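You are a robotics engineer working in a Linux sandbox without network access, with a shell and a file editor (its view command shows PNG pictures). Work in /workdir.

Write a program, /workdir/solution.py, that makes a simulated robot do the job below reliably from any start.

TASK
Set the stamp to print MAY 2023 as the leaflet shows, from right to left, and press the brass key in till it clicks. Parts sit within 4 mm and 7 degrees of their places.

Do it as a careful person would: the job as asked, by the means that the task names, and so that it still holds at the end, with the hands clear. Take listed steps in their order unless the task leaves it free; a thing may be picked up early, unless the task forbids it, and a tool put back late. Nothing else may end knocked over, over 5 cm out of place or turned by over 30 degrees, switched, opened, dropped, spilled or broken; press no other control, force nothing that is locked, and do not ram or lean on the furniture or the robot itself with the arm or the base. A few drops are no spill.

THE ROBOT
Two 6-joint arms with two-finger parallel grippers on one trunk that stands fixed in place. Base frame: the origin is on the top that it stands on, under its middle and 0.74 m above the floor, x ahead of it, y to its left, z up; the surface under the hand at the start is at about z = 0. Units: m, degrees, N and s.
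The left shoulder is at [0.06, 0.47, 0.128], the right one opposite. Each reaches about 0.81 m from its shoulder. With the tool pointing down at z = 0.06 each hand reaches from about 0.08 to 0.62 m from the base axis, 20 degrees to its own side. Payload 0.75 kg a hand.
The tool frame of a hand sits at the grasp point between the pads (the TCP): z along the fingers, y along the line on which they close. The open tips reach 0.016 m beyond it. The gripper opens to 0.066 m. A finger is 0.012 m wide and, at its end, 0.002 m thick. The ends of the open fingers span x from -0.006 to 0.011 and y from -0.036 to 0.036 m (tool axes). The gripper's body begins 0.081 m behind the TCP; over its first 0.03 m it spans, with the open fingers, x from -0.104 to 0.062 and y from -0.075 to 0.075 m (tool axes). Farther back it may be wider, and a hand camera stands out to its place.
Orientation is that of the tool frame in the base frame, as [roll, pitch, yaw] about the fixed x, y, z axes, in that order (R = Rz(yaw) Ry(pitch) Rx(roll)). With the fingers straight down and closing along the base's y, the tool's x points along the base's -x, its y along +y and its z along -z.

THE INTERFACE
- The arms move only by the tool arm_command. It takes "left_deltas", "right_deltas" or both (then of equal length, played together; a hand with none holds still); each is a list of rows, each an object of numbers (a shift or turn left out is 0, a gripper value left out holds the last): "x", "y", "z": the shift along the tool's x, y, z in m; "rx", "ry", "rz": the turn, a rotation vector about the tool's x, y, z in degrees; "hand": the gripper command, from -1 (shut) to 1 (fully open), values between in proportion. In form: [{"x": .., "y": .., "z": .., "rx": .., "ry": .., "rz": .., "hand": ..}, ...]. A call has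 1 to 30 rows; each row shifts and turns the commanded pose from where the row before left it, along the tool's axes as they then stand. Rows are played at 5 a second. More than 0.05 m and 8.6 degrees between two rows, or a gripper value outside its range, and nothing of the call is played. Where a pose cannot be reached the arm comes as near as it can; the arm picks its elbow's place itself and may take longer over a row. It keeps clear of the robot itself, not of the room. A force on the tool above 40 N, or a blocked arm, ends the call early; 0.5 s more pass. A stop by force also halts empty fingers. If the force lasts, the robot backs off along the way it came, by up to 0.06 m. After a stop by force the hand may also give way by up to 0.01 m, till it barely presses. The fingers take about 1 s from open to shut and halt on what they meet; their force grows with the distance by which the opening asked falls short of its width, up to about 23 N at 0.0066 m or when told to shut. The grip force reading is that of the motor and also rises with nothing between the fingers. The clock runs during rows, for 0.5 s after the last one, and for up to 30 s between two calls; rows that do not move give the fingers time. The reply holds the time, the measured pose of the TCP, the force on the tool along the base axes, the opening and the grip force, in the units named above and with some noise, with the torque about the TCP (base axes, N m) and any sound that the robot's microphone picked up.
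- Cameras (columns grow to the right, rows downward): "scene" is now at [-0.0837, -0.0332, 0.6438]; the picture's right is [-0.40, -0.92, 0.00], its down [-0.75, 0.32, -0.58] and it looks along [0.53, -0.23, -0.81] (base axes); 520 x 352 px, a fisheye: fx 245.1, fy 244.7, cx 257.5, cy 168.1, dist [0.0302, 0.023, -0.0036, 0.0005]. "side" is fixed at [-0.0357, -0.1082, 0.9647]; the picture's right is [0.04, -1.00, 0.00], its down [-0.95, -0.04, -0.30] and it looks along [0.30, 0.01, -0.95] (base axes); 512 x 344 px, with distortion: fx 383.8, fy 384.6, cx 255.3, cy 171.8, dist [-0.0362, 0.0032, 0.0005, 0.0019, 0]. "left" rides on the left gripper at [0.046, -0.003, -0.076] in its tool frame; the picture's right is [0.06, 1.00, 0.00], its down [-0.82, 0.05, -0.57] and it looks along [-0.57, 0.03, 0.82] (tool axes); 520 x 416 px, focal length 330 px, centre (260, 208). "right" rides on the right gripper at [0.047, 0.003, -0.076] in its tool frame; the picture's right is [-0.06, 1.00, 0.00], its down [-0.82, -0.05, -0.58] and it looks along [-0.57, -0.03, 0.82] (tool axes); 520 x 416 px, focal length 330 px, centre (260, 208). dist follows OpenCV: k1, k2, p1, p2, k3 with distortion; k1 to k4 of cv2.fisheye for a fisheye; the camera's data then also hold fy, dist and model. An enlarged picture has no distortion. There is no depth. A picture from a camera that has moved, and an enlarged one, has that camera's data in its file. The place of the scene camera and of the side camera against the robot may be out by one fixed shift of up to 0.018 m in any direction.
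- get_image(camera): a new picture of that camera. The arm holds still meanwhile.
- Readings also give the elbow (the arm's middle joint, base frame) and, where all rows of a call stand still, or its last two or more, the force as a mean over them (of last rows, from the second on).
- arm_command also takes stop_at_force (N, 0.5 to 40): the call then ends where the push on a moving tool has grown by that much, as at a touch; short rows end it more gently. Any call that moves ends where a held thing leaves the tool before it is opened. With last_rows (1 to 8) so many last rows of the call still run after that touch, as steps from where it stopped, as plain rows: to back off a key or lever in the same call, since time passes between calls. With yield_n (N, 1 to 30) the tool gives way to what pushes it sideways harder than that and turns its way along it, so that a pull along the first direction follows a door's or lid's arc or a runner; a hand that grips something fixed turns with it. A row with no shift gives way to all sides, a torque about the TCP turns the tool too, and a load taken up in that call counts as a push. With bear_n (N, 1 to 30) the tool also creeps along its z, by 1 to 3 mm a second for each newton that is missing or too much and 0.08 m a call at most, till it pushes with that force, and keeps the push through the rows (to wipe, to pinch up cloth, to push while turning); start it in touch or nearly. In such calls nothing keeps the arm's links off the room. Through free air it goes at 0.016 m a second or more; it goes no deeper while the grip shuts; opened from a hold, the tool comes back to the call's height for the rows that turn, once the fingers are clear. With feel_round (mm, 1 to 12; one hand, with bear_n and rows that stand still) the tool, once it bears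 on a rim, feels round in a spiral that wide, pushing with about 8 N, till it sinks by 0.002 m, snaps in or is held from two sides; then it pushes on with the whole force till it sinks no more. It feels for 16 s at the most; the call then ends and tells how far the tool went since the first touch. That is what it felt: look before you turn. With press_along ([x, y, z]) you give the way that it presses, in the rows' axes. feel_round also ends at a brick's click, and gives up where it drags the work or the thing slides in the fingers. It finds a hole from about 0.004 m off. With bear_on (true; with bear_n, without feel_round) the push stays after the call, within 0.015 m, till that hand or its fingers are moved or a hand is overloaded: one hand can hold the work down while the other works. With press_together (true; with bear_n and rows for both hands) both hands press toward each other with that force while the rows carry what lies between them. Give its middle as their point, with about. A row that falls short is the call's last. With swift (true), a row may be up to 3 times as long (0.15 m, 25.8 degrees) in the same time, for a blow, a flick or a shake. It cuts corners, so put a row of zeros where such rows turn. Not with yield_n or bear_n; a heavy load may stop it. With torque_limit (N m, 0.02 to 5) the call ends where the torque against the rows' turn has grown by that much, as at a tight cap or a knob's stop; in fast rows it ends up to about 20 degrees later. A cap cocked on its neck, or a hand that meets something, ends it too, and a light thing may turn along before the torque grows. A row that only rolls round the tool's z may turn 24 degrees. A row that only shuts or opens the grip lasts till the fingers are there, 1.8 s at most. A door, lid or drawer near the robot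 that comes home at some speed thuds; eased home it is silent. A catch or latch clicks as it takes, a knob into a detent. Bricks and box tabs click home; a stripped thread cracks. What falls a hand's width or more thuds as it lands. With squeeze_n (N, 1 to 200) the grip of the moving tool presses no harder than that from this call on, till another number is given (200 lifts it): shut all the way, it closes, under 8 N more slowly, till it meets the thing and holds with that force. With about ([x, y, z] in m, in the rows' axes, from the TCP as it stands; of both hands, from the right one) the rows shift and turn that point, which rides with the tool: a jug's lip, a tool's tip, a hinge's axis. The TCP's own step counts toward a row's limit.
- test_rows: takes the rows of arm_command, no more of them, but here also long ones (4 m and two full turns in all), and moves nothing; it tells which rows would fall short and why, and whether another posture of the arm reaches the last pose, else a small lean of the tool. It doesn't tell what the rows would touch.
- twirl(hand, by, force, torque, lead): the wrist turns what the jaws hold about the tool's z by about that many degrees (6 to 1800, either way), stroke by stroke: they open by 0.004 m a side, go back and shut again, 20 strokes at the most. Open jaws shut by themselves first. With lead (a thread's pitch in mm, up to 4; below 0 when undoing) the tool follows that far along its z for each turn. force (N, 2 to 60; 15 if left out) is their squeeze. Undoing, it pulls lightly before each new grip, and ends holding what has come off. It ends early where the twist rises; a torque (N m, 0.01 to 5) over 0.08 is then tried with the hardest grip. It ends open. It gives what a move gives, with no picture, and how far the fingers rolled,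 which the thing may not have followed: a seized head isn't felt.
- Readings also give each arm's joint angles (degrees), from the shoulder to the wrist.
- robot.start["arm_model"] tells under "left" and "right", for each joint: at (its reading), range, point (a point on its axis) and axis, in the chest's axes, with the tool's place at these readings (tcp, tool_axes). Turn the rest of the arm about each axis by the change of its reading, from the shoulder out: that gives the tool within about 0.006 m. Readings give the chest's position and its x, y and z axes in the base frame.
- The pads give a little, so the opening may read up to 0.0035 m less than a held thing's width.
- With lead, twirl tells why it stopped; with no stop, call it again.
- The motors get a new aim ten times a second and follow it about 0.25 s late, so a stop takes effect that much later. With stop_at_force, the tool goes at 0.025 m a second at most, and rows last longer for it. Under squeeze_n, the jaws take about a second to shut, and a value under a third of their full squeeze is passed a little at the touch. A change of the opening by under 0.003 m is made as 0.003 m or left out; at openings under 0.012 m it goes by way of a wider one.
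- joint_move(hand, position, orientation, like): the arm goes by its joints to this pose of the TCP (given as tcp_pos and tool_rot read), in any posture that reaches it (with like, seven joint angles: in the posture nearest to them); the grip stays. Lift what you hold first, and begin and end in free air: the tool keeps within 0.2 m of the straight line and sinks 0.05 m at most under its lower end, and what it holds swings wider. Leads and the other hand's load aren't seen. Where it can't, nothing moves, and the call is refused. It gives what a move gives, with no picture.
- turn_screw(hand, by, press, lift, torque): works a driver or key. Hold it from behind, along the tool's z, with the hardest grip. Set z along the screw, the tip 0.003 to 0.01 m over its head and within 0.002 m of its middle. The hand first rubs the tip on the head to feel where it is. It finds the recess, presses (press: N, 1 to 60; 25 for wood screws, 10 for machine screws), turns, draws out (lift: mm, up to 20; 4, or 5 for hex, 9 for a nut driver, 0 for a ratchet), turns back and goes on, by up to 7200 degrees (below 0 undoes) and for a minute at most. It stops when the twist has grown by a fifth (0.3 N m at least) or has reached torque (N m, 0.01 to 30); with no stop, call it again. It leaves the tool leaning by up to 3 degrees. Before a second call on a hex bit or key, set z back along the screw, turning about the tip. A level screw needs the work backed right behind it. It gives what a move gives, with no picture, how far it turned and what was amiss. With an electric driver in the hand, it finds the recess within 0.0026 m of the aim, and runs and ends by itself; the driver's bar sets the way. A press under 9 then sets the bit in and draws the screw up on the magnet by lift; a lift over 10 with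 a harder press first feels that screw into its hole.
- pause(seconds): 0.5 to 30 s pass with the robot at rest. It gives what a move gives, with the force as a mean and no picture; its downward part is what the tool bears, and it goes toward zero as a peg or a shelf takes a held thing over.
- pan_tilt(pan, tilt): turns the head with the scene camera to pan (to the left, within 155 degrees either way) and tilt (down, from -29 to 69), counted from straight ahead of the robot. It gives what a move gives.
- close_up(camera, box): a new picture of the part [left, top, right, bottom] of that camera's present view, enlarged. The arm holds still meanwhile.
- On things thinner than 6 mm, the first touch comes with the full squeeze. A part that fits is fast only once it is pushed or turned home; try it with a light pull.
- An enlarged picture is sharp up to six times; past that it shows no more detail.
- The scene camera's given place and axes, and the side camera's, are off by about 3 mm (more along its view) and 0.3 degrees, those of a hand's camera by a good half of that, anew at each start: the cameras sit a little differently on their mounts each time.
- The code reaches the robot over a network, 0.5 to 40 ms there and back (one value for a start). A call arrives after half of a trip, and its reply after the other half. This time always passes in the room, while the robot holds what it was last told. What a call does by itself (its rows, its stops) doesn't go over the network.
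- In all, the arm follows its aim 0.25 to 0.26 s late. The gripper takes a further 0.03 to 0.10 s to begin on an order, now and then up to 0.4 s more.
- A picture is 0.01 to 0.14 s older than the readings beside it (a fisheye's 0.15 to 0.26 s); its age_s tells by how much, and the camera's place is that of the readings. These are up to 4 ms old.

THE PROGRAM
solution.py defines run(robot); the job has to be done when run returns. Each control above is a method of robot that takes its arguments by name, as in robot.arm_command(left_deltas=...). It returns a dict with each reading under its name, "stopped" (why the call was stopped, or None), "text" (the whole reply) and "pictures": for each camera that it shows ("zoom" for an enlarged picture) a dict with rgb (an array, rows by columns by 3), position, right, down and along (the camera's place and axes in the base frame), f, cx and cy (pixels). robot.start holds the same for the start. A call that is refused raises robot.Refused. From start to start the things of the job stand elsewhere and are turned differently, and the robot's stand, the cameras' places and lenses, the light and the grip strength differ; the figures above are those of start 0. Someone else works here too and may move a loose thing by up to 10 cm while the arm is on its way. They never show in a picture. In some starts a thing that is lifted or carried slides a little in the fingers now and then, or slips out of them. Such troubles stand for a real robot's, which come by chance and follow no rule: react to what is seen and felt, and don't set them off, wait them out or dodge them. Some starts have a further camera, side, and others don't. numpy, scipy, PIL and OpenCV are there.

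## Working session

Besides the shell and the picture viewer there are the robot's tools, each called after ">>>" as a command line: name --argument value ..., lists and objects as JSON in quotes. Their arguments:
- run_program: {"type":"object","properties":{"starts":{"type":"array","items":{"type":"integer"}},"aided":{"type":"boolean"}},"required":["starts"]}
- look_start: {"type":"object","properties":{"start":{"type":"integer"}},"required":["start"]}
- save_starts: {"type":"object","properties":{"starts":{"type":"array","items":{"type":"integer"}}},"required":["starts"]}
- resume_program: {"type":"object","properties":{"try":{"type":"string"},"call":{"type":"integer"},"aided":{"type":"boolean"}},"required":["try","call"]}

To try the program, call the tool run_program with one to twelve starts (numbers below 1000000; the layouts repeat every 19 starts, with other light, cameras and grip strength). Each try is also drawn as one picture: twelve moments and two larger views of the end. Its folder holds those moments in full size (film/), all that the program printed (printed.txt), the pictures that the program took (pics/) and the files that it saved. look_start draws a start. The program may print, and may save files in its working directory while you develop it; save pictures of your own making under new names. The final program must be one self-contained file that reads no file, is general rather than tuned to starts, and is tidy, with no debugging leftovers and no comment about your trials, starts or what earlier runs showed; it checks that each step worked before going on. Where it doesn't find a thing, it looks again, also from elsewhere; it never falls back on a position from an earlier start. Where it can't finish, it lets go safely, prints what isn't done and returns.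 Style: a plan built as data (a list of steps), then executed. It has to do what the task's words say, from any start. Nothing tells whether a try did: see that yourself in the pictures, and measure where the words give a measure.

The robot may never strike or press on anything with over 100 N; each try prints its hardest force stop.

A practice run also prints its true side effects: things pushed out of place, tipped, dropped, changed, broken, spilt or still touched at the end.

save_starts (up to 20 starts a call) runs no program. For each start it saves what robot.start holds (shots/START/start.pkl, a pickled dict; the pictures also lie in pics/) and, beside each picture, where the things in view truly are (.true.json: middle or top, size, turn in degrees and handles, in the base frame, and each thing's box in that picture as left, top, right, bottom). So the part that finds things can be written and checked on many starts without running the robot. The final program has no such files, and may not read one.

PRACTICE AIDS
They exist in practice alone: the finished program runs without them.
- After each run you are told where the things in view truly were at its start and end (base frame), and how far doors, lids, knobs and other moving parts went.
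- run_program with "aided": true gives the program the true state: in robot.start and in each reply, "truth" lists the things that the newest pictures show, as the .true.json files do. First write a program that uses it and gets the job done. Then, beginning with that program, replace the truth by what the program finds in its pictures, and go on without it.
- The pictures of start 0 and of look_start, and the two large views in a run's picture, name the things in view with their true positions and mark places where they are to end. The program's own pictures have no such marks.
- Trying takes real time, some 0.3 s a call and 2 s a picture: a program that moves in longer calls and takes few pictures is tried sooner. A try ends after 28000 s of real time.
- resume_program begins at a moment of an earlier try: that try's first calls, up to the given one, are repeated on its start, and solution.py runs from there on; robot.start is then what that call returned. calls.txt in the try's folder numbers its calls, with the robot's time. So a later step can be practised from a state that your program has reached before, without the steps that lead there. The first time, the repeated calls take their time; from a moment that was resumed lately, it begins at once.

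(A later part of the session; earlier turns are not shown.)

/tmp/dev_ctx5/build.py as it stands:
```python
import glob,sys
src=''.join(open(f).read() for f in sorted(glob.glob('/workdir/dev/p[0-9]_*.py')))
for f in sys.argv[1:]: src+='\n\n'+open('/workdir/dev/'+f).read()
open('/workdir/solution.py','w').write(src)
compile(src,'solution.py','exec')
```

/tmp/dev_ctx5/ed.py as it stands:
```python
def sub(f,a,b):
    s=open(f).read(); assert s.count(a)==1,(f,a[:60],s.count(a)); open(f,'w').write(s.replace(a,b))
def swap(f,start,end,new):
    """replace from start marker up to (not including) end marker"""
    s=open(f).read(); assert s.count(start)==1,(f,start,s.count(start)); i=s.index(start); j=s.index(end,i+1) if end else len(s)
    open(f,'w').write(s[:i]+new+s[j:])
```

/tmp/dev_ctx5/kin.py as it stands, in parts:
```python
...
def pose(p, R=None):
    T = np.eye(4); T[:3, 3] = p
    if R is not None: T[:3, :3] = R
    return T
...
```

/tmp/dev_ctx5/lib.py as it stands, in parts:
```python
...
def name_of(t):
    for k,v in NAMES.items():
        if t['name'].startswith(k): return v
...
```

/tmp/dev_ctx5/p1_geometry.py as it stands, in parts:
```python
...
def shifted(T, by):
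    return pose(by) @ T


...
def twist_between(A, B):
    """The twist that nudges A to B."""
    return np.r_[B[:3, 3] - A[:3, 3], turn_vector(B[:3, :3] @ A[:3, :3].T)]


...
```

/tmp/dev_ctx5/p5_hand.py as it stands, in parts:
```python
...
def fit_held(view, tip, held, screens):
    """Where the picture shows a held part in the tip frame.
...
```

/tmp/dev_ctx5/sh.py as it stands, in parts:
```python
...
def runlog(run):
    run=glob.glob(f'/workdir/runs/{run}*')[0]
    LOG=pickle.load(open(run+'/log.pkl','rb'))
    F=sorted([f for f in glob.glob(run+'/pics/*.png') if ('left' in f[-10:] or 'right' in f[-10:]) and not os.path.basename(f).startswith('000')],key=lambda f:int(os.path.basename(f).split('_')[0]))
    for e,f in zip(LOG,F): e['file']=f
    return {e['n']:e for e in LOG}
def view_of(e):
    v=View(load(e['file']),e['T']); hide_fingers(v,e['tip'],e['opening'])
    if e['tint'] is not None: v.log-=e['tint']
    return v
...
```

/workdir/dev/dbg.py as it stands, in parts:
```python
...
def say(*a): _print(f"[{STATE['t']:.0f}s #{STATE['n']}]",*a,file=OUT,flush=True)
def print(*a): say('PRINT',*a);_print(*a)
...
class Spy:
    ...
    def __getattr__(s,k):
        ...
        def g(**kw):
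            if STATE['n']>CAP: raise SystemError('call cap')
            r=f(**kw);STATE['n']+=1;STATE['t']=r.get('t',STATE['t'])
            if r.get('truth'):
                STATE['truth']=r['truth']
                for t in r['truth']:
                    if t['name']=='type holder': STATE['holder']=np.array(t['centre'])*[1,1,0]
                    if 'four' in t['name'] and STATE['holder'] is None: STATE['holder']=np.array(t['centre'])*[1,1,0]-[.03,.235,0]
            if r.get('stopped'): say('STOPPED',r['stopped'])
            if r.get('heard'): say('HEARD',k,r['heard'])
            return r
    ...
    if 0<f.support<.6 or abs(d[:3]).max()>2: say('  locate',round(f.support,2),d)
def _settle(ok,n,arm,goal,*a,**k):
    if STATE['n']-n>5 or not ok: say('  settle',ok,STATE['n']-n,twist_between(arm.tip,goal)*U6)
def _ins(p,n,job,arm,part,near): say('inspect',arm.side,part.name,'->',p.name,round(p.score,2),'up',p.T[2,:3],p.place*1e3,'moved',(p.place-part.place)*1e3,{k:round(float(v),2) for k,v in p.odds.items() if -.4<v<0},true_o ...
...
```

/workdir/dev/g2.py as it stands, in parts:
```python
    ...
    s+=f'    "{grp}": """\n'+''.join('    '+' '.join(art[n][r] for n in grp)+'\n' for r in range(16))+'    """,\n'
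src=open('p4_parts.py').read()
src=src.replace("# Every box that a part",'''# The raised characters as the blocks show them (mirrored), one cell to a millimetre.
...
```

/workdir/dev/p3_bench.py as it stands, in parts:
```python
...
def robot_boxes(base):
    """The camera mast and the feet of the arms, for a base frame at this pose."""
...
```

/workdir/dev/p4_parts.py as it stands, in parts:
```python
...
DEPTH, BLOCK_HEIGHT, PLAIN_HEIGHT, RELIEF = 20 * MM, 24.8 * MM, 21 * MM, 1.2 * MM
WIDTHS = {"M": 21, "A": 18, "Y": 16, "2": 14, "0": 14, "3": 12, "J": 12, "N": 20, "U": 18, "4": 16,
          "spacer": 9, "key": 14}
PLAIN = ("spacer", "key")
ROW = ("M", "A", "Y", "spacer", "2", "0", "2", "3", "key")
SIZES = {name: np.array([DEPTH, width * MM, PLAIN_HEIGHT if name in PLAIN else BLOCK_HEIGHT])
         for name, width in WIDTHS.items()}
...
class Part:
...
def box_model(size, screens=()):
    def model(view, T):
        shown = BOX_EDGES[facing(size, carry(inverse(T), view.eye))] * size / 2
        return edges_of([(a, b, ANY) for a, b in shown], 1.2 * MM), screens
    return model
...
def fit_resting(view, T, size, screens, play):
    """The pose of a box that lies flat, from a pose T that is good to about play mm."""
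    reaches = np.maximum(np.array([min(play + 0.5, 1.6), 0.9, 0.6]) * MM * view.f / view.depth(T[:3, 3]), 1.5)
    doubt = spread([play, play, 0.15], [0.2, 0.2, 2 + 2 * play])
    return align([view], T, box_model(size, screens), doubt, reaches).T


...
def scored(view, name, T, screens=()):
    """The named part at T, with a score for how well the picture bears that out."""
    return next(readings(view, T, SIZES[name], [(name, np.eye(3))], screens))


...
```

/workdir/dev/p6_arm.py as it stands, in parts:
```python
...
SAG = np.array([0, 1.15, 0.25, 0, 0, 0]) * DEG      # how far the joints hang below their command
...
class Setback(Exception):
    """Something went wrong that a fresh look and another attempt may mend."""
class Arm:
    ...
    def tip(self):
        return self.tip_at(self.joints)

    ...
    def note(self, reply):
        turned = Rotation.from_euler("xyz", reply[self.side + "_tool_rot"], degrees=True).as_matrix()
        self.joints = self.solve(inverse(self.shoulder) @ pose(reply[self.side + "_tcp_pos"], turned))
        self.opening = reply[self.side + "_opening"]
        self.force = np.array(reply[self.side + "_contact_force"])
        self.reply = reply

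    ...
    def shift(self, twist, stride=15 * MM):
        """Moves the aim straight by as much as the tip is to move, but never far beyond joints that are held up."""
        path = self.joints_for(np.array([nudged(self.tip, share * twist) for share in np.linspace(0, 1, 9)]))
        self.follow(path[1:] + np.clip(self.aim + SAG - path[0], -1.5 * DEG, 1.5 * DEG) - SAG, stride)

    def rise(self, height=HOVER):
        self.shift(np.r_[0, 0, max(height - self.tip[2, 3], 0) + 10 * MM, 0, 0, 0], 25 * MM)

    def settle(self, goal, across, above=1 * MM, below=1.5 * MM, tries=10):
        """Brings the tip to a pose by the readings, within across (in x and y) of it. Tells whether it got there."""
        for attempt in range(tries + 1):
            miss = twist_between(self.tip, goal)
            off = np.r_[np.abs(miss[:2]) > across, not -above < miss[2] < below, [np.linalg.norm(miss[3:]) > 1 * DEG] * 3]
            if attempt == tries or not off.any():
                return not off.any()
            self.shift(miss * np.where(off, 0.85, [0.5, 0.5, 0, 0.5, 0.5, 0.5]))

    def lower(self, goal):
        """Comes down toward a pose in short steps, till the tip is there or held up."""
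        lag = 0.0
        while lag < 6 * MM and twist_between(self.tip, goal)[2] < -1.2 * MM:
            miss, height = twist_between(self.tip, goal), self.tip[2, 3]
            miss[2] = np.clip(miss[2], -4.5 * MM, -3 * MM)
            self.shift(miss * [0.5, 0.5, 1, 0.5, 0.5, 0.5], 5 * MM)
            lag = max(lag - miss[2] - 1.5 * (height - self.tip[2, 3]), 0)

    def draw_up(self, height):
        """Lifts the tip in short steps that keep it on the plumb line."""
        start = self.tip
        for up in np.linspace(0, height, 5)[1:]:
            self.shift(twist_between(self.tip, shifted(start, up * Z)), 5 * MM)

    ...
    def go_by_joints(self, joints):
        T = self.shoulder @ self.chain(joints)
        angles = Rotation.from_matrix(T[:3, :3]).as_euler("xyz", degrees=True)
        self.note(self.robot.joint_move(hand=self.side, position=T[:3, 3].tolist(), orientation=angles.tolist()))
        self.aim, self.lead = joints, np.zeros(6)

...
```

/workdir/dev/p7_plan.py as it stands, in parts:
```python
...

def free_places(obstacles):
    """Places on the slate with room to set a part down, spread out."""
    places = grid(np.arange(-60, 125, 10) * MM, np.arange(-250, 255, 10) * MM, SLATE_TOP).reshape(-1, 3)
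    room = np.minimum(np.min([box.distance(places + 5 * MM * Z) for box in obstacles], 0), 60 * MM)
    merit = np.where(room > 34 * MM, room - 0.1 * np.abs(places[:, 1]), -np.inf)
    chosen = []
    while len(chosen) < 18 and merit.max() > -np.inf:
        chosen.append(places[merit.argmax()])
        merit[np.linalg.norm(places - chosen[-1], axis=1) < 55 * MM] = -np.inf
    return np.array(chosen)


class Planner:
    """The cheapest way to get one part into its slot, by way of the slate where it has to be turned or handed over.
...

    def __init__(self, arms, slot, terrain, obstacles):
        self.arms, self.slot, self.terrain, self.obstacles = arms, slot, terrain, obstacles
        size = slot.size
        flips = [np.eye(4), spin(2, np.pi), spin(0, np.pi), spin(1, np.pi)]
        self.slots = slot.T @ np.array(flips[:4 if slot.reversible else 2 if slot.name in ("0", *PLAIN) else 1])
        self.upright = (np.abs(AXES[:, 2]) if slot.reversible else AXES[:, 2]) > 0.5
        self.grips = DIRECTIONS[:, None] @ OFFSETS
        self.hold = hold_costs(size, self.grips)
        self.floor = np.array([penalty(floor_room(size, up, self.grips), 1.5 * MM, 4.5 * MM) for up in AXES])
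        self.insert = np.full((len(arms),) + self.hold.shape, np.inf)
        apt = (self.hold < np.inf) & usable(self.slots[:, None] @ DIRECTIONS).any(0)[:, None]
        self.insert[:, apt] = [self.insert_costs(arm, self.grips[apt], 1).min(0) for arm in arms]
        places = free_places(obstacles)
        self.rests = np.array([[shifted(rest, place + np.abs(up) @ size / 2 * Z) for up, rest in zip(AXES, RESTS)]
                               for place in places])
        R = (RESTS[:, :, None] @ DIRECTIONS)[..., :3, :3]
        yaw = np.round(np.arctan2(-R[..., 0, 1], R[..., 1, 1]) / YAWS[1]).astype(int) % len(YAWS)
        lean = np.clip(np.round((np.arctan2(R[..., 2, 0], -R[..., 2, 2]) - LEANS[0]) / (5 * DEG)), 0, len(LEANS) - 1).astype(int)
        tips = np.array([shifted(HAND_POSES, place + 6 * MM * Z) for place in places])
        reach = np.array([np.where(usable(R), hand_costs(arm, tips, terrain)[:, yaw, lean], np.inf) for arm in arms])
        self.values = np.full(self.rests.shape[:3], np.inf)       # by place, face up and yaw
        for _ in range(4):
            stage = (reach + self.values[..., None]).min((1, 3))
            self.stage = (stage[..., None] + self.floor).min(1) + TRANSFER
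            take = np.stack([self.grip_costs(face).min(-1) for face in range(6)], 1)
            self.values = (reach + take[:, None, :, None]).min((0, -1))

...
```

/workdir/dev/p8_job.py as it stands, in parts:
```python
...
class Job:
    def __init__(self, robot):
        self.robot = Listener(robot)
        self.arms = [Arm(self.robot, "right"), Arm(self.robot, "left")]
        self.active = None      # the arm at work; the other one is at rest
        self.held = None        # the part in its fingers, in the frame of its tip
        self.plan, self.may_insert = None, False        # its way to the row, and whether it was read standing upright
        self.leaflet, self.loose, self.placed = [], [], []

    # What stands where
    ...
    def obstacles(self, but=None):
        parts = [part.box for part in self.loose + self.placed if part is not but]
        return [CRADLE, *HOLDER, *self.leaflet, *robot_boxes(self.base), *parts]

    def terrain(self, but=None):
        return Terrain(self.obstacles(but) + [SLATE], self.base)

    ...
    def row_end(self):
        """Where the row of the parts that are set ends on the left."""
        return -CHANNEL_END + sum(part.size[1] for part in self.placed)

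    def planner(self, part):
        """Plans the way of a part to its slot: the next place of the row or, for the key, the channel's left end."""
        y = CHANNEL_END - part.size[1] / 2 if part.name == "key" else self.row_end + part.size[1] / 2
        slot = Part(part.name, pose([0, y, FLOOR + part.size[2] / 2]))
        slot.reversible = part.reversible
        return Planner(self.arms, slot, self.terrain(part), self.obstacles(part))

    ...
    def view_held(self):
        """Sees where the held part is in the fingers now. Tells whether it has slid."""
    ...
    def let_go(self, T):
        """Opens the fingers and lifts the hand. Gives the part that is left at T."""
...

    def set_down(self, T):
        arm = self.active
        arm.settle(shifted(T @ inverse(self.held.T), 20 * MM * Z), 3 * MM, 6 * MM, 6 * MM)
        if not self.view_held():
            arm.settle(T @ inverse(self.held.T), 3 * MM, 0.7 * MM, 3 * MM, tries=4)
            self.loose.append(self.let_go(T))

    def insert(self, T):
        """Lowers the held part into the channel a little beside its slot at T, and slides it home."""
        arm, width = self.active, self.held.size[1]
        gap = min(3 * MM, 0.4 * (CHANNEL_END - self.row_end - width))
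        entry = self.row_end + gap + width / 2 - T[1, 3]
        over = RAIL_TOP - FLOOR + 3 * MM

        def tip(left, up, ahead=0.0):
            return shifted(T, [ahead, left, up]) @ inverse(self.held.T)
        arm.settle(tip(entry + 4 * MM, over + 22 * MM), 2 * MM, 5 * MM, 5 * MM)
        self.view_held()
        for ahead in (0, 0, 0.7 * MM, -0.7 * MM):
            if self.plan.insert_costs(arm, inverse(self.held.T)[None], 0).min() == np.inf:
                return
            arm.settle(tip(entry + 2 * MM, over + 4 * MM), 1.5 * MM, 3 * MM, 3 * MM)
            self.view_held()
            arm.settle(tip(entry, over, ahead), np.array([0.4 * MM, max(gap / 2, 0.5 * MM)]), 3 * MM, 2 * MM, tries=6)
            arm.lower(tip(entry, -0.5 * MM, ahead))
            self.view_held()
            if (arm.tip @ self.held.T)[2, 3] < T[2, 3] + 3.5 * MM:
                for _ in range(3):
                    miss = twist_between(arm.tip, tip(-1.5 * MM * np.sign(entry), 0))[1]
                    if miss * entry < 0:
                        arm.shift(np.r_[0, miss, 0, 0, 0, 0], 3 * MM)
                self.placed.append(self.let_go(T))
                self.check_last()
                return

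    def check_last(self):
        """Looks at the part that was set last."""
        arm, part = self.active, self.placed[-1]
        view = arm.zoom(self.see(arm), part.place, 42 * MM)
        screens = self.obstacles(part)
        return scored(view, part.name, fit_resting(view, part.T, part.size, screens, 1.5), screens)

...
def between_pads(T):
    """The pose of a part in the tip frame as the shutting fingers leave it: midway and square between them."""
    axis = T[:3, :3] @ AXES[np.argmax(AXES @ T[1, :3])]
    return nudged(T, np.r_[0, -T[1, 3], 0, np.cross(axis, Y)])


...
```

```bash
cd /workdir/dev; cat > hr.py <<'E'
# replay the held-part fits of runs against the truth
from sh import *
import lib
from multiprocessing import Pool
def true_at(e,name,near):
    c=[np.array(t['centre'])-e['holder'] for t in e['truth'] or [] if name_of(t)==name]
    return min(c,key=lambda p:np.linalg.norm(p-near)) if c and e['holder'] is not None else None
def one(run):
    L=list(runlog(run).values());out=[];held=None
    for i,e in enumerate(L):
        if not e['held']: continue
        v=view_of(e);name=e['held'][0];scr=[Box(T,2*h) for T,h in e['screens']]+[CRADLE]+HOLDER
        if e.get('fit') is None:
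            T=e['tip']@lib.between_pads(e['held'][1]);P=e['tip']@e['held'][1]
            T=fit_resting(v,pose(T[:3,3],P[:3,:3]),SIZES[name],scr+[SLATE],1)
            held=Part(name,lib.between_pads(inverse(e['tip'])@T),scored(v,name,T,scr+[SLATE]).score);continue
        if held is None: continue
        held=lib.fit_held(v,e['tip'],held,scr);w=(e['tip']@held.T)[:3,3];t=true_at(e,name,w)
        if t is not None and np.linalg.norm(t-w)<.02:
            up=(e['tip']@held.T)[:3,2]*(name not in PLAIN)
            out.append((run,e['n'],name,(w+up*.0006-t)*1e3,held.score))
    return out
if __name__=='__main__':
    runs=[os.path.basename(r) for a in sys.argv[1:] for r in sorted(glob.glob(f'/workdir/runs/{a}*')) if os.path.exists(r+'/log.pkl')]
    with Pool(2) as P: R=sum(P.map(one,runs),[])
    E=np.array([r[3] for r in R]);print(len(R),'mean',E.mean(0),'rms',np.sqrt((E**2).mean(0)),'>2:',(abs(E).max(1)>2).sum(),'>3:',(abs(E).max(1)>3).sum(),'score',np.mean([r[4] for r in R]))
    print(' '.join(f'{r[0][-7:]}#{r[1]}:{r[2]}{np.round(r[3]).astype(int)}' for r in R if abs(r[3]).max()>3))
E
export OMP_NUM_THREADS=1; time python3 hr.py 027_start2[0258] 027_start40 023_start15 023_start8
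python3 - <<'E'
from ed import *
swap('p4_parts.py','WIDTHS = {','PLAIN = (','''WIDTHS = {"M": 20.9, "A": 17.6, "Y": 16.4, "2": 13.5, "0": 14, "3": 12.5, "J": 12.5, "N": 20, "U": 17.6, "4": 16.4,
          "spacer": 9, "key": 14}
''')
sub('p4_parts.py',"view.eye))] * size / 2\n","view.eye))] * (size / 2 - 0.1 * MM)\n")
sub('p8_job.py',"sum(part.size[1] for part in self.placed)","sum(part.size[1] + 0.1 * MM for part in self.placed)")
E
python3 hr.py 027_start2[0258] 027_start40 023_start15 023_start8
```

```text
348 mean [ 0.03 -0.01 -0.45] rms [0.55 0.84 1.29] >2: 41 >3: 15 score 0.5233336515700613
start40#289:spacer[ 1  2 -4] start40#293:spacer[ 0 -3 -5] start40#295:spacer[ 0 -3 -5] start15#158:A[ 1  2 -6] start15#162:A[ 1 -5 -5] start15#167:A[ 1 -4 -6] start15#171:A[ 0 -3 -4] _start8#129:A[ 1  1 -3] _start8#208:spacer[ 3 -1 -5] _start8#213:spacer[ 0 -3 -4] _start8#220:spacer[ 0 -2 -5] _start8#229:spacer[ 0 -2 -3] _start8#232:spacer[ 1 -2 -4] _start8#483:key[-1 -1  3] _start8#487:key[-1  0  3]
348 mean [ 0.    0.05 -0.17] rms [0.53 0.69 0.81] >2: 15 >3: 2 score 0.5610564021462708
start20#209:spacer[0 3 5] start15#215:Y[0 2 4]
real	1m59.297s
user	3m33.142s
sys	0m0.370s
```

```bash
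cd /workdir/dev; cat > /tmp/e.py <<'E'
import sys; sys.path.insert(0,'/workdir/dev')
from ed import *
A='p6_arm.py';J='p8_job.py'
sub(A,"""+ 10 * MM, 0, 0, 0], 25 * MM)
""","""+ 10 * MM, 0, 0, 0], 25 * MM)
        if np.abs(self.joints - self.aim - SAG).max() > 2 * DEG:      # the robot has cut a command short
            self.go_by_joints(self.joints - SAG)
""")
sub(A,"""    def rise(self, height=HOVER):
        self.shift(np.r_[0, 0, max(height - self.tip[2, 3], 0)""","""    def rise(self):
        self.shift(np.r_[0, 0, max(HOVER - self.tip[2, 3], 0)""")
sub(A,"""        self.note(self.robot.joint_move(hand=self.side, position=T[:3, 3].tolist(), orientation=angles.tolist()))
""","""        self.note(self.robot.joint_move(hand=self.side, position=T[:3, 3].tolist(), orientation=angles.tolist(),
                                        like=list(self.reply[self.side + "_joint angles"])))
""")
swap(A,"    def settle(","    def lower(",'''    def settle(self, goal, across, above=1 * MM, below=1.5 * MM, tries=10):
        """Brings the tip to a pose by the readings, if it can to within across (in x and y), above and below of it."""
        for attempt in range(tries + 1):
            miss = twist_between(self.tip, goal)
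            off = np.r_[np.abs(miss[:2]) > across, not -above < miss[2] < below, [np.linalg.norm(miss[3:]) > 1 * DEG] * 3]
            if attempt == tries or not off.any():
                break
            self.shift(miss * np.where(off, 0.85, [0.5, 0.5, 0, 0.5, 0.5, 0.5]))
        if np.any(np.abs(miss) > np.r_[np.ones(2) * across + 2 * MM, above + 4 * MM, [3 * DEG] * 3]):
            raise Setback(f"the {self.side} hand does not get to its place")

''')
sub(A,'''"""Comes down toward a pose in short steps, till the tip is there or held up."""''','''"""Comes down toward a pose in short steps, till the tip is there or held up. Gives the height that is left."""''')
sub(A,"""(height - self.tip[2, 3]), 0)
""","""(height - self.tip[2, 3]), 0)
        return self.tip[2, 3] - goal[2, 3]
""")
swap(J,"    def set_down(","    def insert(",'''    def set_down(self, T):
        """Sets the held part down at T, unless it has slid in the fingers or something is in the way."""
        arm = self.active
        arm.settle(shifted(T @ inverse(self.held.T), 25 * MM * Z), 3 * MM, 6 * MM, 6 * MM)
        if self.view_held():
            return
        if arm.lower(shifted(T @ inverse(self.held.T), -0.5 * MM * Z)) < 6 * MM:
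            self.loose.append(self.let_go(T))
        else:
            self.taken.append(Box(T, [30 * MM] * 3))
            self.plan = self.planner(self.plan.slot)

''')
sub(J,"self.leaflet, self.loose, self.placed = [], [], []","self.leaflet, self.loose, self.placed = [], [], []\n        self.taken = []         # places where something unseen was felt")
sub(J,"*robot_boxes(self.base), *parts]","*robot_boxes(self.base), *parts]")
sub(J,"        return Planner(self.arms, slot, self.terrain(part), self.obstacles(part))","        return Planner(self.arms, slot, self.terrain(part), self.obstacles(part), self.taken)")
sub('p7_plan.py',"def __init__(self, arms, slot, terrain, obstacles):","def __init__(self, arms, slot, terrain, obstacles, taken):")
sub('p7_plan.py',"free_places(obstacles)\n        self.rests","free_places(obstacles + taken)\n        self.rests")
sub('x1.py',"self.obstacles(part))","self.obstacles(part),self.taken)")
sub(J,"""            if (arm.tip @ self.held.T)[2, 3] < T[2, 3] + 3.5 * MM:
""","""            miss = twist_between(T, arm.tip @ self.held.T)
            if miss[2] < 3.5 * MM and np.linalg.norm(miss[3:]) < 10 * DEG:
""")
sub(J,"""                    miss = twist_between(arm.tip, tip(-1.5 * MM * np.sign(entry), 0))[1]
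                    if miss * entry < 0:
                        arm.shift(np.r_[0, miss, 0, 0, 0, 0], 3 * MM)
""","""                    way = twist_between(arm.tip, tip(-1.5 * MM * np.sign(entry), 0))[1]
                    if way * entry < 0:
                        arm.shift(np.r_[0, way, 0, 0, 0, 0], 3 * MM)
""")
sub(J,"""                self.check_last()
                return
""","""                self.check_last()
                return
            arm.draw_up(max(over - miss[2], 4 * MM))
""")
D='dbg.py'
sub(D,"""def _settle(ok,n,arm,goal,*a,**k):
    if STATE['n']-n>5 or not ok: say('  settle',ok,""","""def _settle(ok,n,arm,goal,*a,**k):
    if STATE['n']-n>5: say('  settle',""")
sub(D,"            if r.get('heard'):","            if k!='test_rows' and 'out of reach' in r['text']: say('SHORT',[l for l in r['text'].split('\\n') if 'out of reach' in l][0][-110:])\n            if k=='joint_move' and STATE['n']>2: say('RESYNC')\n            if r.get('heard'):")
E
python3 /tmp/e.py && python3 build.py dbg.py
```

```text
(no output)
```

>>> run_program --starts '[23,32,33,35,36,43]' --aided true

```text
start 23: the program ran to its end; ended at 966 s after 791 calls; force stops 0; side effects: none; picture: runs/029_start23/film.png
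truly, at the start (base frame, m): letter m block middle [0.096, -0.048, 0.027], turned 137.0 degrees; letter a block middle [0.282, -0.141, 0.027], turned 53.0 degrees; letter y block middle [0.225, -0.264, 0.027], turned -57.0 degrees; blank spacer middle [0.083, -0.095, 0.025], turned -136.0 degrees; figure two block middle [0.254, -0.09, 0.027], turned -176.0 degrees; figure zero block middle [0.251, -0.016, 0.027], turned 25.0 degrees; figure two block middle [0.274, 0.029, 0.027], turned 9.0 degrees; figure three block middle [0.215, 0.016, 0.027], turned -46.0 degrees; locking key middle [0.308, -0.19, 0.011], turned -10.0 degrees; letter j block middle [0.24, -0.205, 0.027], turned -89.0 degrees; cloth middle [0.286, 0.725, 0.019], its own corners [[0.365, 0.715, 0.001], [0.321, 0.634, 0.003], [0.178, 0.659, 0.022], [0.31, 0.782, 0.003]], 23% lying open; letter n block middle [0.18, -0.205, 0.027], turned -91.0 degrees; stamp leaflet middle [0.452, -0.059, 0.133], turned -93.0 degrees; figure four block middle [0.18, 0.21, 0.027], turned -92.0 degrees; letter u block middle [0.12, 0.21, 0.027], turned -87.0 degrees; ink pad block middle [0.11, 0.722, 0.013], turned -90.0 degrees
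truly, at the end (base frame, m): letter m block middle [0.15, -0.081, 0.047], turned -90.0 degrees; letter a block middle [0.15, -0.062, 0.047], turned -90.0 degrees; letter y block middle [0.15, -0.045, 0.047], turned -90.0 degrees; blank spacer middle [0.15, -0.032, 0.045], turned -90.0 degrees; figure two block middle [0.15, -0.021, 0.047], turned -90.0 degrees; figure zero block middle [0.15, -0.007, 0.047], turned 90.0 degrees; figure two block middle [0.15, 0.007, 0.047], turned -90.0 degrees; figure three block middle [0.15, 0.02, 0.047], turned -90.0 degrees; locking key middle [0.15, 0.035, 0.045], turned -89.0 degrees; letter j block middle [0.24, -0.205, 0.027], turned -89.0 degrees; figure four block middle [0.18, 0.21, 0.027], turned -92.0 degrees; letter n block middle [0.18, -0.205, 0.027], turned -91.0 degrees; letter u block middle [0.12, 0.21, 0.027], turned -87.0 degrees; cloth middle [0.286, 0.725, 0.019], its own corners [[0.365, 0.715, 0.001], [0.321, 0.634, 0.003], [0.178, 0.659, 0.022], [0.31, 0.782, 0.003]], 23% lying open; red ink pad lid middle [0.025, 0.647, 0.008], turned -73.0 degrees; ink pad block middle [0.11, 0.722, 0.013], turned -90.0 degrees
the key is not where it was; looking again
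The stamp is set to MAY 2023 and locked.
sim 966 calls 791 real 1373 cpu 142 MB 393

start 32: the program ran to its end; ended at 810 s after 629 calls; force stops 0; side effects: none; picture: runs/029_start32/film.png
truly, at the start (base frame, m): letter m block middle [0.274, -0.121, 0.027], turned 6.0 degrees; letter a block middle [0.137, 0.235, 0.027], turned 169.0 degrees; letter y block middle [0.307, -0.241, 0.027], turned 102.0 degrees; blank spacer middle [0.09, -0.077, 0.005], turned -173.0 degrees; figure two block middle [0.089, -0.203, 0.013], turned 173.0 degrees; figure zero block middle [0.149, -0.321, 0.007], turned -59.0 degrees; figure two block middle [0.209, 0.083, 0.027], turned -169.0 degrees; figure three block middle [0.174, -0.124, 0.027], turned 116.0 degrees; locking key middle [0.13, -0.131, 0.021], turned 76.0 degrees; type holder middle [0.2, -0.025, 0.03], turned -90.0 degrees; typesetting slate middle [0.23, -0.025, 0.011], turned -90.0 degrees; stamp leaflet middle [0.493, -0.018, 0.133], turned -85.0 degrees; figure four block middle [0.23, 0.21, 0.027], turned -92.0 degrees; letter j block middle [0.29, -0.205, 0.027], turned -89.0 degrees; letter n block middle [0.23, -0.205, 0.027], turned -91.0 degrees; letter u block middle [0.17, 0.21, 0.027], turned -87.0 degrees
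truly, at the end (base frame, m): letter m block middle [0.2, -0.081, 0.047], turned -90.0 degrees; letter a block middle [0.2, -0.061, 0.047], turned -90.0 degrees; letter y block middle [0.2, -0.044, 0.047], turned -90.0 degrees; blank spacer middle [0.2, -0.032, 0.045], turned 90.0 degrees; figure two block middle [0.2, -0.02, 0.047], turned -90.0 degrees; figure zero block middle [0.2, -0.006, 0.047], turned -90.0 degrees; figure two block middle [0.2, 0.008, 0.047], turned -90.0 degrees; figure three block middle [0.2, 0.021, 0.047], turned -90.0 degrees; locking key middle [0.2, 0.035, 0.045], turned -90.0 degrees; figure four block middle [0.23, 0.21, 0.027], turned -92.0 degrees; letter j block middle [0.29, -0.205, 0.027], turned -89.0 degrees; letter n block middle [0.23, -0.205, 0.027], turned -91.0 degrees; letter u block middle [0.17, 0.21, 0.027], turned -87.0 degrees; cloth middle [0.336, 0.725, 0.019], its own corners [[0.415, 0.715, 0.001], [0.371, 0.634, 0.003], [0.228, 0.659, 0.022], [0.36, 0.782, 0.003]], 23% lying open; red ink pad lid middle [0.075, 0.647, 0.008], turned -73.0 degrees; ink pad block middle [0.16, 0.722, 0.013], turned -90.0 degrees
the key is not where it was; looking again
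The stamp is set to MAY 2023 and locked.
sim 810 calls 629 real 1155 cpu 127 MB 393

start 33: the program ran to its end; ended at 498 s after 383 calls; force stops 0; side effects: none; picture: runs/029_start33/film.png
truly, at the start (base frame, m): letter m block middle [0.301, -0.086, 0.027], turned 62.0 degrees; letter a block middle [0.375, -0.2, 0.01], turned 113.0 degrees; letter y block middle [0.088, -0.039, 0.008], turned 119.0 degrees; blank spacer middle [0.272, 0.027, 0.025], turned 97.0 degrees; figure two block middle [0.278, -0.362, 0.007], turned 110.0 degrees; figure zero block middle [0.361, -0.153, 0.007], turned 146.0 degrees; figure two block middle [0.104, 0.107, 0.007], turned -84.0 degrees; figure three block middle [0.378, 0.082, 0.01], turned 96.0 degrees; locking key middle [0.193, -0.387, 0.007], turned -17.0 degrees; letter j block middle [0.29, -0.255, 0.027], turned -89.0 degrees; letter n block middle [0.23, -0.255, 0.027], turned -91.0 degrees; cloth middle [0.336, 0.675, 0.019], its own corners [[0.415, 0.665, 0.001], [0.371, 0.584, 0.003], [0.228, 0.609, 0.022], [0.36, 0.732, 0.003]], 23% lying open; stamp leaflet middle [0.498, -0.089, 0.133], turned -87.0 degrees; ink pad block middle [0.16, 0.672, 0.013], turned -90.0 degrees; figure four block middle [0.23, 0.16, 0.027], turned -92.0 degrees
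truly, at the end (base frame, m): letter m block middle [0.2, -0.132, 0.047], turned -90.0 degrees; letter a block middle [0.2, -0.112, 0.047], turned -90.0 degrees; letter y block middle [0.2, -0.095, 0.047], turned -90.0 degrees; blank spacer middle [0.289, -0.074, 0.025], turned -90.0 degrees; figure two block middle [0.278, -0.362, 0.007], turned 110.0 degrees; figure zero block middle [0.361, -0.153, 0.007], turned 146.0 degrees; figure two block middle [0.104, 0.107, 0.007], turned -84.0 degrees; figure three block middle [0.378, 0.082, 0.01], turned 96.0 degrees; locking key middle [0.193, -0.387, 0.007], turned -17.0 degrees; letter j block middle [0.29, -0.255, 0.027], turned -89.0 degrees; letter n block middle [0.23, -0.255, 0.027], turned -91.0 degrees; cloth middle [0.336, 0.675, 0.019], its own corners [[0.415, 0.665, 0.001], [0.371, 0.584, 0.003], [0.228, 0.609, 0.022], [0.36, 0.732, 0.003]], 23% lying open; red ink pad lid middle [0.075, 0.597, 0.008], turned -73.0 degrees; ink pad block middle [0.16, 0.672, 0.013], turned -90.0 degrees; figure four block middle [0.23, 0.16, 0.027], turned -92.0 degrees; letter u block middle [0.17, 0.16, 0.027], turned -87.0 degrees
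the spacer is not where it was; looking again
Stopped: no spacer is to be seen. Not done: set the spacer, set the 2, set the 0, set the 2, set the 3, set the key, press the key in, take the hands away.
sim 471 calls 383 real 834 cpu 146 MB 390

start 35: the program ran to its end; ended at 1158 s after 898 calls; force stops 0; side effects: none; picture: runs/029_start35/film.png
truly, at the start (base frame, m): letter m block middle [0.2, -0.153, 0.027], turned -54.0 degrees; letter a block middle [0.306, 0.018, 0.027], turned 89.0 degrees; letter y block middle [0.13, 0.011, 0.027], turned -125.0 degrees; blank spacer middle [0.362, -0.035, 0.005], turned 143.0 degrees; figure two block middle [0.084, -0.308, 0.007], turned 97.0 degrees; figure zero block middle [0.245, 0.054, 0.027], turned -61.0 degrees; figure two block middle [0.304, -0.084, 0.027], turned 141.0 degrees; figure three block middle [0.371, -0.215, 0.006], turned 79.0 degrees; locking key middle [0.294, -0.263, 0.021], turned -20.0 degrees; letter j block middle [0.29, -0.205, 0.027], turned -89.0 degrees; letter n block middle [0.23, -0.205, 0.027], turned -91.0 degrees; cloth middle [0.336, 0.725, 0.019], its own corners [[0.416, 0.715, 0.001], [0.372, 0.634, 0.003], [0.228, 0.659, 0.022], [0.361, 0.782, 0.003]], 23% lying open; figure four block middle [0.23, 0.21, 0.027], turned -92.0 degrees; letter u block middle [0.17, 0.21, 0.027], turned -88.0 degrees; ink pad block middle [0.16, 0.722, 0.013], turned -90.0 degrees
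truly, at the end (base frame, m): letter m block middle [0.2, -0.081, 0.047], turned -90.0 degrees; letter a block middle [0.2, -0.062, 0.047], turned -90.0 degrees; letter y block middle [0.2, -0.044, 0.047], turned -90.0 degrees; blank spacer middle [0.2, -0.032, 0.045], turned -90.0 degrees; figure two block middle [0.201, 0.008, 0.047], turned -90.0 degrees; figure zero block middle [0.2, -0.006, 0.047], turned 90.0 degrees; figure two block middle [0.2, -0.02, 0.047], turned -90.0 degrees; figure three block middle [0.2, 0.021, 0.047], turned -90.0 degrees; locking key middle [0.2, 0.035, 0.045], turned 90.0 degrees; figure four block middle [0.23, 0.21, 0.027], turned -92.0 degrees; letter j block middle [0.29, -0.205, 0.027], turned -89.0 degrees; letter n block middle [0.23, -0.205, 0.027], turned -91.0 degrees; letter u block middle [0.17, 0.21, 0.027], turned -88.0 degrees; cloth middle [0.336, 0.725, 0.019], its own corners [[0.416, 0.715, 0.001], [0.372, 0.634, 0.003], [0.228, 0.659, 0.022], [0.361, 0.782, 0.003]], 23% lying open; red ink pad lid middle [0.075, 0.647, 0.008], turned -73.0 degrees; ink pad block middle [0.16, 0.722, 0.013], turned -90.0 degrees
the Y is not where it was; looking again
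The key does not click; turning it over
The stamp is set to MAY 2023 and locked.
sim 1158 calls 898 real 1732 cpu 170 MB 396

start 36: the program ran to its end; ended at 1182 s after 931 calls; force stops 0; side effects: none; picture: runs/029_start36/film.png
truly, at the start (base frame, m): letter m block middle [0.3, 0.041, 0.027], turned -180.0 degrees; letter a block middle [0.093, -0.021, 0.01], turned 82.0 degrees; letter y block middle [0.353, -0.082, 0.01], turned -174.0 degrees; blank spacer middle [0.275, -0.005, 0.025], turned 25.0 degrees; figure two block middle [0.19, -0.32, 0.01], turned 105.0 degrees; figure zero block middle [0.375, -0.187, 0.01], turned 82.0 degrees; figure two block middle [0.16, -0.149, 0.027], turned -48.0 degrees; figure three block middle [0.184, -0.222, 0.027], turned -141.0 degrees; locking key middle [0.128, -0.287, 0.021], turned -102.0 degrees; cloth middle [0.336, 0.725, 0.019], its own corners [[0.415, 0.715, 0.001], [0.371, 0.634, 0.003], [0.228, 0.659, 0.022], [0.36, 0.782, 0.003]], 23% lying open; figure four block middle [0.23, 0.21, 0.027], turned -92.0 degrees; letter u block middle [0.17, 0.21, 0.027], turned -87.0 degrees; ink pad block middle [0.16, 0.722, 0.013], turned -90.0 degrees; letter j block middle [0.29, -0.205, 0.027], turned -89.0 degrees; red ink pad lid middle [0.075, 0.647, 0.008], turned -73.0 degrees; letter n block middle [0.23, -0.205, 0.027], turned -91.0 degrees
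truly, at the end (base frame, m): letter m block middle [0.2, -0.081, 0.047], turned -90.0 degrees; letter a block middle [0.2, -0.062, 0.047], turned -90.0 degrees; letter y block middle [0.2, -0.045, 0.047], turned -90.0 degrees; blank spacer middle [0.2, -0.032, 0.045], turned 90.0 degrees; figure two block middle [0.2, 0.008, 0.047], turned -90.0 degrees; figure zero block middle [0.2, -0.006, 0.047], turned -90.0 degrees; figure two block middle [0.2, -0.02, 0.047], turned -90.0 degrees; figure three block middle [0.2, 0.021, 0.047], turned -90.0 degrees; locking key middle [0.2, 0.035, 0.045], turned 90.0 degrees; figure four block middle [0.23, 0.21, 0.027], turned -92.0 degrees; letter j block middle [0.29, -0.205, 0.027], turned -89.0 degrees; letter n block middle [0.23, -0.205, 0.027], turned -91.0 degrees; letter u block middle [0.17, 0.21, 0.027], turned -87.0 degrees; cloth middle [0.336, 0.725, 0.019], its own corners [[0.415, 0.715, 0.001], [0.371, 0.634, 0.003], [0.228, 0.659, 0.022], [0.36, 0.782, 0.003]], 23% lying open; red ink pad lid middle [0.075, 0.647, 0.008], turned -73.0 degrees; ink pad block middle [0.16, 0.722, 0.013], turned -90.0 degrees
The key does not click; turning it over
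The stamp is set to MAY 2023 and locked.
sim 1182 calls 931 real 1638 cpu 153 MB 396

start 43: the program crashed; ended at 1963 s after 1501 calls; force stops 0; side effects: type lock is still touched; picture: runs/029_start43/film.png
truly, at the start (base frame, m): letter m block middle [0.189, -0.028, 0.01], turned 77.0 degrees; letter a block middle [0.396, 0.132, 0.027], turned 97.0 degrees; letter y block middle [0.227, -0.228, 0.027], turned 174.0 degrees; blank spacer middle [0.39, -0.088, 0.025], turned 174.0 degrees; figure two block middle [0.432, -0.033, 0.027], turned 155.0 degrees; figure zero block middle [0.432, -0.139, 0.027], turned 174.0 degrees; figure two block middle [0.266, 0.054, 0.027], turned -107.0 degrees; figure three block middle [0.207, -0.285, 0.013], turned -57.0 degrees; locking key middle [0.269, -0.385, 0.007], turned 5.0 degrees; type holder middle [0.3, -0.075, 0.03], turned -90.0 degrees; typesetting slate middle [0.33, -0.075, 0.011], turned -90.0 degrees; letter u block middle [0.27, 0.16, 0.027], turned -87.0 degrees; figure four block middle [0.33, 0.16, 0.027], turned -92.0 degrees; letter n block middle [0.33, -0.255, 0.027], turned -91.0 degrees; letter j block middle [0.39, -0.255, 0.027], turned -89.0 degrees; stamp leaflet middle [0.569, -0.063, 0.133], turned -90.0 degrees
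truly, at the end (base frame, m): letter m block middle [0.301, -0.131, 0.047], turned -90.0 degrees; letter a block middle [0.3, -0.112, 0.047], turned -90.0 degrees; letter y block middle [0.3, -0.095, 0.047], turned -90.0 degrees; blank spacer middle [0.3, -0.082, 0.044], turned -90.0 degrees; figure two block middle [0.301, -0.043, 0.047], turned -90.0 degrees; figure zero block middle [0.3, -0.057, 0.047], turned -90.0 degrees; figure two block middle [0.3, -0.071, 0.047], turned -90.0 degrees; figure three block middle [0.301, -0.021, 0.04], turned 90.0 degrees; locking key middle [0.301, -0.013, 0.056], turned 90.0 degrees; type holder middle [0.301, -0.075, 0.029], turned -90.0 degrees; typesetting slate middle [0.33, -0.075, 0.011], turned -90.0 degrees; figure four block middle [0.33, 0.16, 0.027], turned -92.0 degrees; letter u block middle [0.27, 0.16, 0.027], turned -87.0 degrees; letter n block middle [0.33, -0.255, 0.027], turned -91.0 degrees; letter j block middle [0.39, -0.255, 0.027], turned -89.0 degrees; stamp leaflet middle [0.569, -0.063, 0.133], turned -90.0 degrees
the right arm was stopped: stopped in row 7 (right hand): the held thing left the tool; the commanded pose is now the measured one; looking again
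sim 1963 calls 1501 real 3174 cpu 333 MB 397
Traceback (most recent call last):
  File "solution.py", line 1859, in run
    try: _run(Spy(robot))
         ~~~~^^^^^^^^^^^^
  File "solution.py", line 1786, in run
    step(job, *arguments)
    ~~~~^^^^^^^^^^^^^^^^^
  File "solution.py", line 1700, in set_part
    self.put()
    ~~~~~~~~^^
  File "solution.py", line 1614, in put
    (self.insert if is_slot else self.set_down)(T)
    ~~~~~~~~~~~~~~~~~~~~~~~~~~~~~~~~~~~~~~~~~~~^^^
  File "solution.py", line 1669, in insert
    arm.draw_up(max(over - miss[2], 4 * MM))
    ~~~~~~~~~~~^^^^^^^^^^^^^^^^^^^^^^^^^^^^^
  File "solution.py", line 1142, in draw_up
    self.shift(twist_between(self.tip, shifted(start, up * Z)), 5 * MM)
    ~~~~~~~~~~^^^^^^^^^^^^^^^^^^^^^^^^^^^^^^^^^^^^^^^^^^^^^^^^^^^^^^^^^
  File "solution.py", line 1110, in shift
    self.follow(path[1:] + np.clip(self.aim + SAG - path[0], -1.5 * DEG, 1.5 * DEG) - SAG, stride)
    ~~~~~~~~~~~^^^^^^^^^^^^^^^^^^^^^^^^^^^^^^^^^^^^^^^^^^^^^^^^^^^^^^^^^^^^^^^^^^^^^^^^^^^^^^^^^^^
  File "solution.py", line 1829, in g
    n=STATE['n'];r=f(*a,**k);after(r,n,*a,**k);return r
                   ~^^^^^^^^
  File "solution.py", line 1101, in follow
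    stopped = self.command(self.rows(piece))
  File "solution.py", line 1081, in command
    self.note(self.robot.arm_command(**{self.side + "_deltas": rows}, **options))
              ~~~~~~~~~~~~~~~~~~~~~~^^^^^^^^^^^^^^^^^^^^^^^^^^^^^^^^^^^^^^^^^^^^
  File "solution.py", line 1380, in call
    reply = getattr(self.robot, control)(**arguments)
  File "solution.py", line 1813, in g
    if STATE['n']>CAP: raise SystemError('call cap')
                       ^^^^^^^^^^^^^^^^^^^^^^^^^^^^^
SystemError: call cap
```

```bash
cd /workdir/runs; grep -v "locate\|settle" 029_start33/dbg.txt | tail -16 | cut -c1-260; echo; grep -v "locate" 029_start43/dbg.txt | grep -A42 "CHECK 2" | tail -44 | cut -c1-180 | head -34; grep -c "SHORT" 029*/dbg.txt; grep -h "SHORT\|RESYNC" 029*/dbg.txt | head
```

```text
[401s #294]   held Y 0.69>0.81 slid [0.  0.  0.2 0.5] at [  1.  -13.8  84.3] lean 0 ERR [-0.   0.2 -0.1] tilt 1 yaw -90.0
[402s #296]   held Y 0.81>0.86 slid [ 0.  -0.1  0.  -0. ] at [ -0.5 -14.4  66.5] lean 0 ERR [-0.5 -0.4  0.1] tilt 1 yaw -90.0
[413s #305]   lower 4 [ 0.1  0.3  0.2 -0.1  0.1  0. ] F [0.9 1.4 7.5]
[413s #306]   held Y 0.86>0.84 slid [-0.   0.  -0.1 -0.2] at [ -0.1 -17.4  46.3] lean 0 ERR [-0.1 -0.4 -0.1] tilt 1 yaw -90.0
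[420s #313] CHECK Y 1.4 [-0.3 -0.  -0.  -0.1  0.   0.4] ERR [-0.3 -0.1 -0. ] tilt 0 yaw -90.0
[428s #318] inspect right spacer -> spacer 0.69 up [-0.  0.  1.] [ 72.1 102.2  24.5] moved [-0.   0.1 -0. ] {} ERR [ 0.1  0.2 -0.5] tilt 0 yaw 97.0
[439s #327]   shut right 0.019 20.7
[441s #330]   held spacer 0.50>0.42 slid [-0.   0.  -0.1 -0.1] at [ 71.8 103.5 110.5] lean -4 ERR [-0.2 -0.5  0.5] tilt 0 yaw 97.0
[452s #335]   held spacer 0.42>0.40 slid [ 0.  -0.   0.3 -0.8] at [91.  -1.2 50.6] lean -5 ERR [-0.  -0.2 -0.4] tilt 0 yaw -90.0
[459s #341]   lower 6 [-0.2  0.6  0.1  0.1 -0.1  0.1] F [1.9 5.1 9. ]
[466s #348] PRINT the spacer is not where it was; looking again
[471s #358] survey N(30,-180|1.26) 4(30,236|0.90) U(-30,235|1.18) J(90,-180|0.84) 3~(178,157|0.46) Y~(76,-285|0.45) key~(-7,-312|0.79) Y~(-96,181|0.46) 2~(162,-78|0.46)
[471s #366] survey 4(30,236|0.85) N(30,-180|1.26) U(-30,235|1.18) J(90,-180|0.84) 3~(178,157|0.47) Y~(76,-285|0.47) key~(-7,-312|0.80) Y~(-96,181|0.47) 2~(162,-78|0.45)
[471s #383] survey 4(30,236|0.86) N(30,-180|1.26) U(-30,235|1.17) J(90,-180|0.85) 3~(178,157|0.47) Y~(76,-285|0.46) key~(-7,-312|0.79) Y~(-96,181|0.46) 2~(162,-78|0.46)
[471s #383] PRINT Stopped: no spacer is to be seen. Not done: set the spacer, set the 2, set the 0, set the 2, set the 3, set the key, press the key in, take the hands away.
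[471s #383] PRINT sim 471 calls 383 real 834 cpu 146 MB 390

[564s #440]   held 2 0.84>0.85 slid [ 0.   0.1 -0.2 -0.4] at [ 0.6 34.1 46.4] lean 10 ERR [-0.4  0.1 -0. ] tilt 0 yaw -90.0
[570s #447] CHECK 2 1.23 [-0.1  1.  -0.  -0.1  0.   0.1] ERR [-0.1 -0.2 -0. ] tilt 0 yaw -90.0
[575s #452] inspect right 3 -> 3 1.0 up [-0. -0.  1.] [ -94.  -209.7   12.4] moved [-0.4  0.   0. ] {'J': -0.3} ERR [-1.   0.3  0. ] tilt 0 yaw -57.0
[585s #461]   shut right 0.0187 33.1
[587s #464]   held 3 0.51>0.52 slid [ 0.  -0.4  0.2 -0.1] at [ -93.9 -211.9  105.5] lean -5 ERR [-0.9  0.1  0.1] tilt 0 yaw -58.0
[591s #468]   held 3 0.52>0.72 slid [ 0.1  0.   3.1 -0.1] at [ 1.4 54.1 82.6] lean -5 ERR [-0.6  0.1 -0.8] tilt 1 yaw -90.0
[594s #470]   held 3 0.72>0.77 slid [ 0.   0.  -0.  -0.1] at [-0.6 50.3 62.4] lean -5 ERR [-0.6  0.3 -1. ] tilt 0 yaw -90.0
[602s #476]   lower 5 [-0.2  0.4  0.1  0.   0.1 -0.1] F [0.7 1.2 3.7]
[602s #477]   held 3 0.77>0.70 slid [-0.   0.1 -0.1 -0.4] at [ 0.4 48.2 46.1] lean -5 ERR [-0.6  0.2 -0.3] tilt 1 yaw -90.0
[611s #484] CHECK 3 0.97 [-0.2  0.3  0.   0.   0.   0.2] ERR [-0.2  0.2  0. ] tilt 0 yaw -90.0
[617s #489] inspect right key -> key 0.85 up [-0. -1.  0.] [ -31.9 -311.6    7. ] moved [-0.9 -1.4 -0. ] {} ERR [-0.9 -1.6 -0. ] tilt 90 yaw 5.0
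[630s #499]   shut right 0.0187 33.0
[633s #502]   held key 0.32>0.31 slid [-0.2  0.   0.3 -0.3] at [ -31.9 -311.6  108.8] lean 35 ERR [ 0.1 -0.6 -0.2] tilt 90 yaw -75.0
[640s #507]   held key 0.31>0.34 slid [-0.2 -0.2 -0.1  0.6] at [91.3  0.3 53. ] lean -55 ERR [ 0.3 -0.7 -0. ] tilt 179 yaw -75.0
[647s #513]   lower 6 [ 0.  -0.2  0.4 -0.   0.2 -0.2] F [-5.  -4.2  2.2]
[660s #520] inspect right key -> key 0.71 up [-0. -0. -1.] [91.   0.7 24.5] moved [1.  0.7 0. ] {} ERR [-0.  -0.3 -0.5] tilt 180 yaw -75.0
[675s #529]   shut right 0.0187 33.0
[678s #532]   held key 0.30>0.51 slid [-0.   0.   0.1 -0.6] at [ 90.5  -0.5 100. ] lean -5 ERR [ 0.5 -0.5 -0. ] tilt 179 yaw -75.0
[685s #536]   held key 0.51>0.38 slid [ 0.1 -0.2  0.6  0.1] at [ 1.4 64.  77.3] lean -5 ERR [-0.6 -0.  -0.7] tilt 180 yaw 90.0
[688s #538]   held key 0.38>0.41 slid [0.  0.1 0.  0.1] at [ 0.2 61.1 65.1] lean -5 ERR [ 0.2  0.1 -0.9] tilt 180 yaw 90.0
[693s #544]   settle 6 [-0.4 -0.6  1.4 -0.3  0.2  0. ]
[697s #547]   lower 3 [-0.7 -1.3  0.2 -0.4  0.3 -0.1] F [-4.  -7.6 -0.3]
[697s #548]   held key 0.41>0.22 slid [ 0.4 -0.  -5.6 -9.4] at [-0.1 58.3 49.6] lean -5 ERR [-0.1  1.3  4.6] tilt 180 yaw 90.0
[710s #558]   held key 0.22>0.52 slid [-0.7 -0.   5.6  8.4] at [91.4 -0.8 45.6] lean 5 ERR [ 0.4  0.2 -0.4] tilt 170 yaw 75.0
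[717s #563]   held key 0.52>0.34 slid [ 0.  -0.1 -0.  -0.1] at [ 0.1 63.6 77.6] lean -4 ERR [ 0.1  0.6 -0.4] tilt 179 yaw 90.0
[727s #569]   settle 6 [-0.2  0.6  0.3  0.5 -0.2  0.2]
[727s #570]   held key 0.34>0.30 slid [-0.  -0.1 -0.4  0.3] at [ 0.5 60.4 62.3] lean -4 ERR [-0.5 -0.6 -0.7] tilt 178 yaw 90.0
[733s #576]   settle 6 [ 0.2 -0.2 -1.5 -0.2  0.   0. ]
[736s #579]   lower 3 [ 0.5  2.1 11.1  0.8 -0.3 -0.1] F [ 0.   1.6 12.8]
[736s #580]   held key 0.30>0.38 slid [-0.1  0.  -0.5  2.5] at [ 1.2 61.  55.7] lean -3 ERR [ 0.2 -0.  -0.3] tilt 179 yaw 90.0
[746s #587]   held key 0.38>0.42 slid [-0.1 -0.  -0.6 -5.9] at [ 0.5 60.3 62.5] lean -6 ERR [-0.5  0.3 -0.5] tilt 176 yaw 90.0
[754s #593]   settle 6 [ 0.   1.5 -1.  -0.2  0.  -0.1]
[758s #596]   lower 3 [ 1.6  1.4 12.5  0.7 -0.4 -0.2] F [-1.7 -3.9  9.6]
[758s #597]   held key 0.42>0.30 slid [ 0.  -0.1 -0.2 -0.7] at [ 1.8 60.2 56.4] lean 0 ERR [-0.2  0.2  0.4] tilt 180 yaw 90.0
029_start23/dbg.txt:0
029_start32/dbg.txt:0
029_start33/dbg.txt:0
029_start35/dbg.txt:0
029_start36/dbg.txt:0
029_start43/dbg.txt:0
[1250s #957] RESYNC
```

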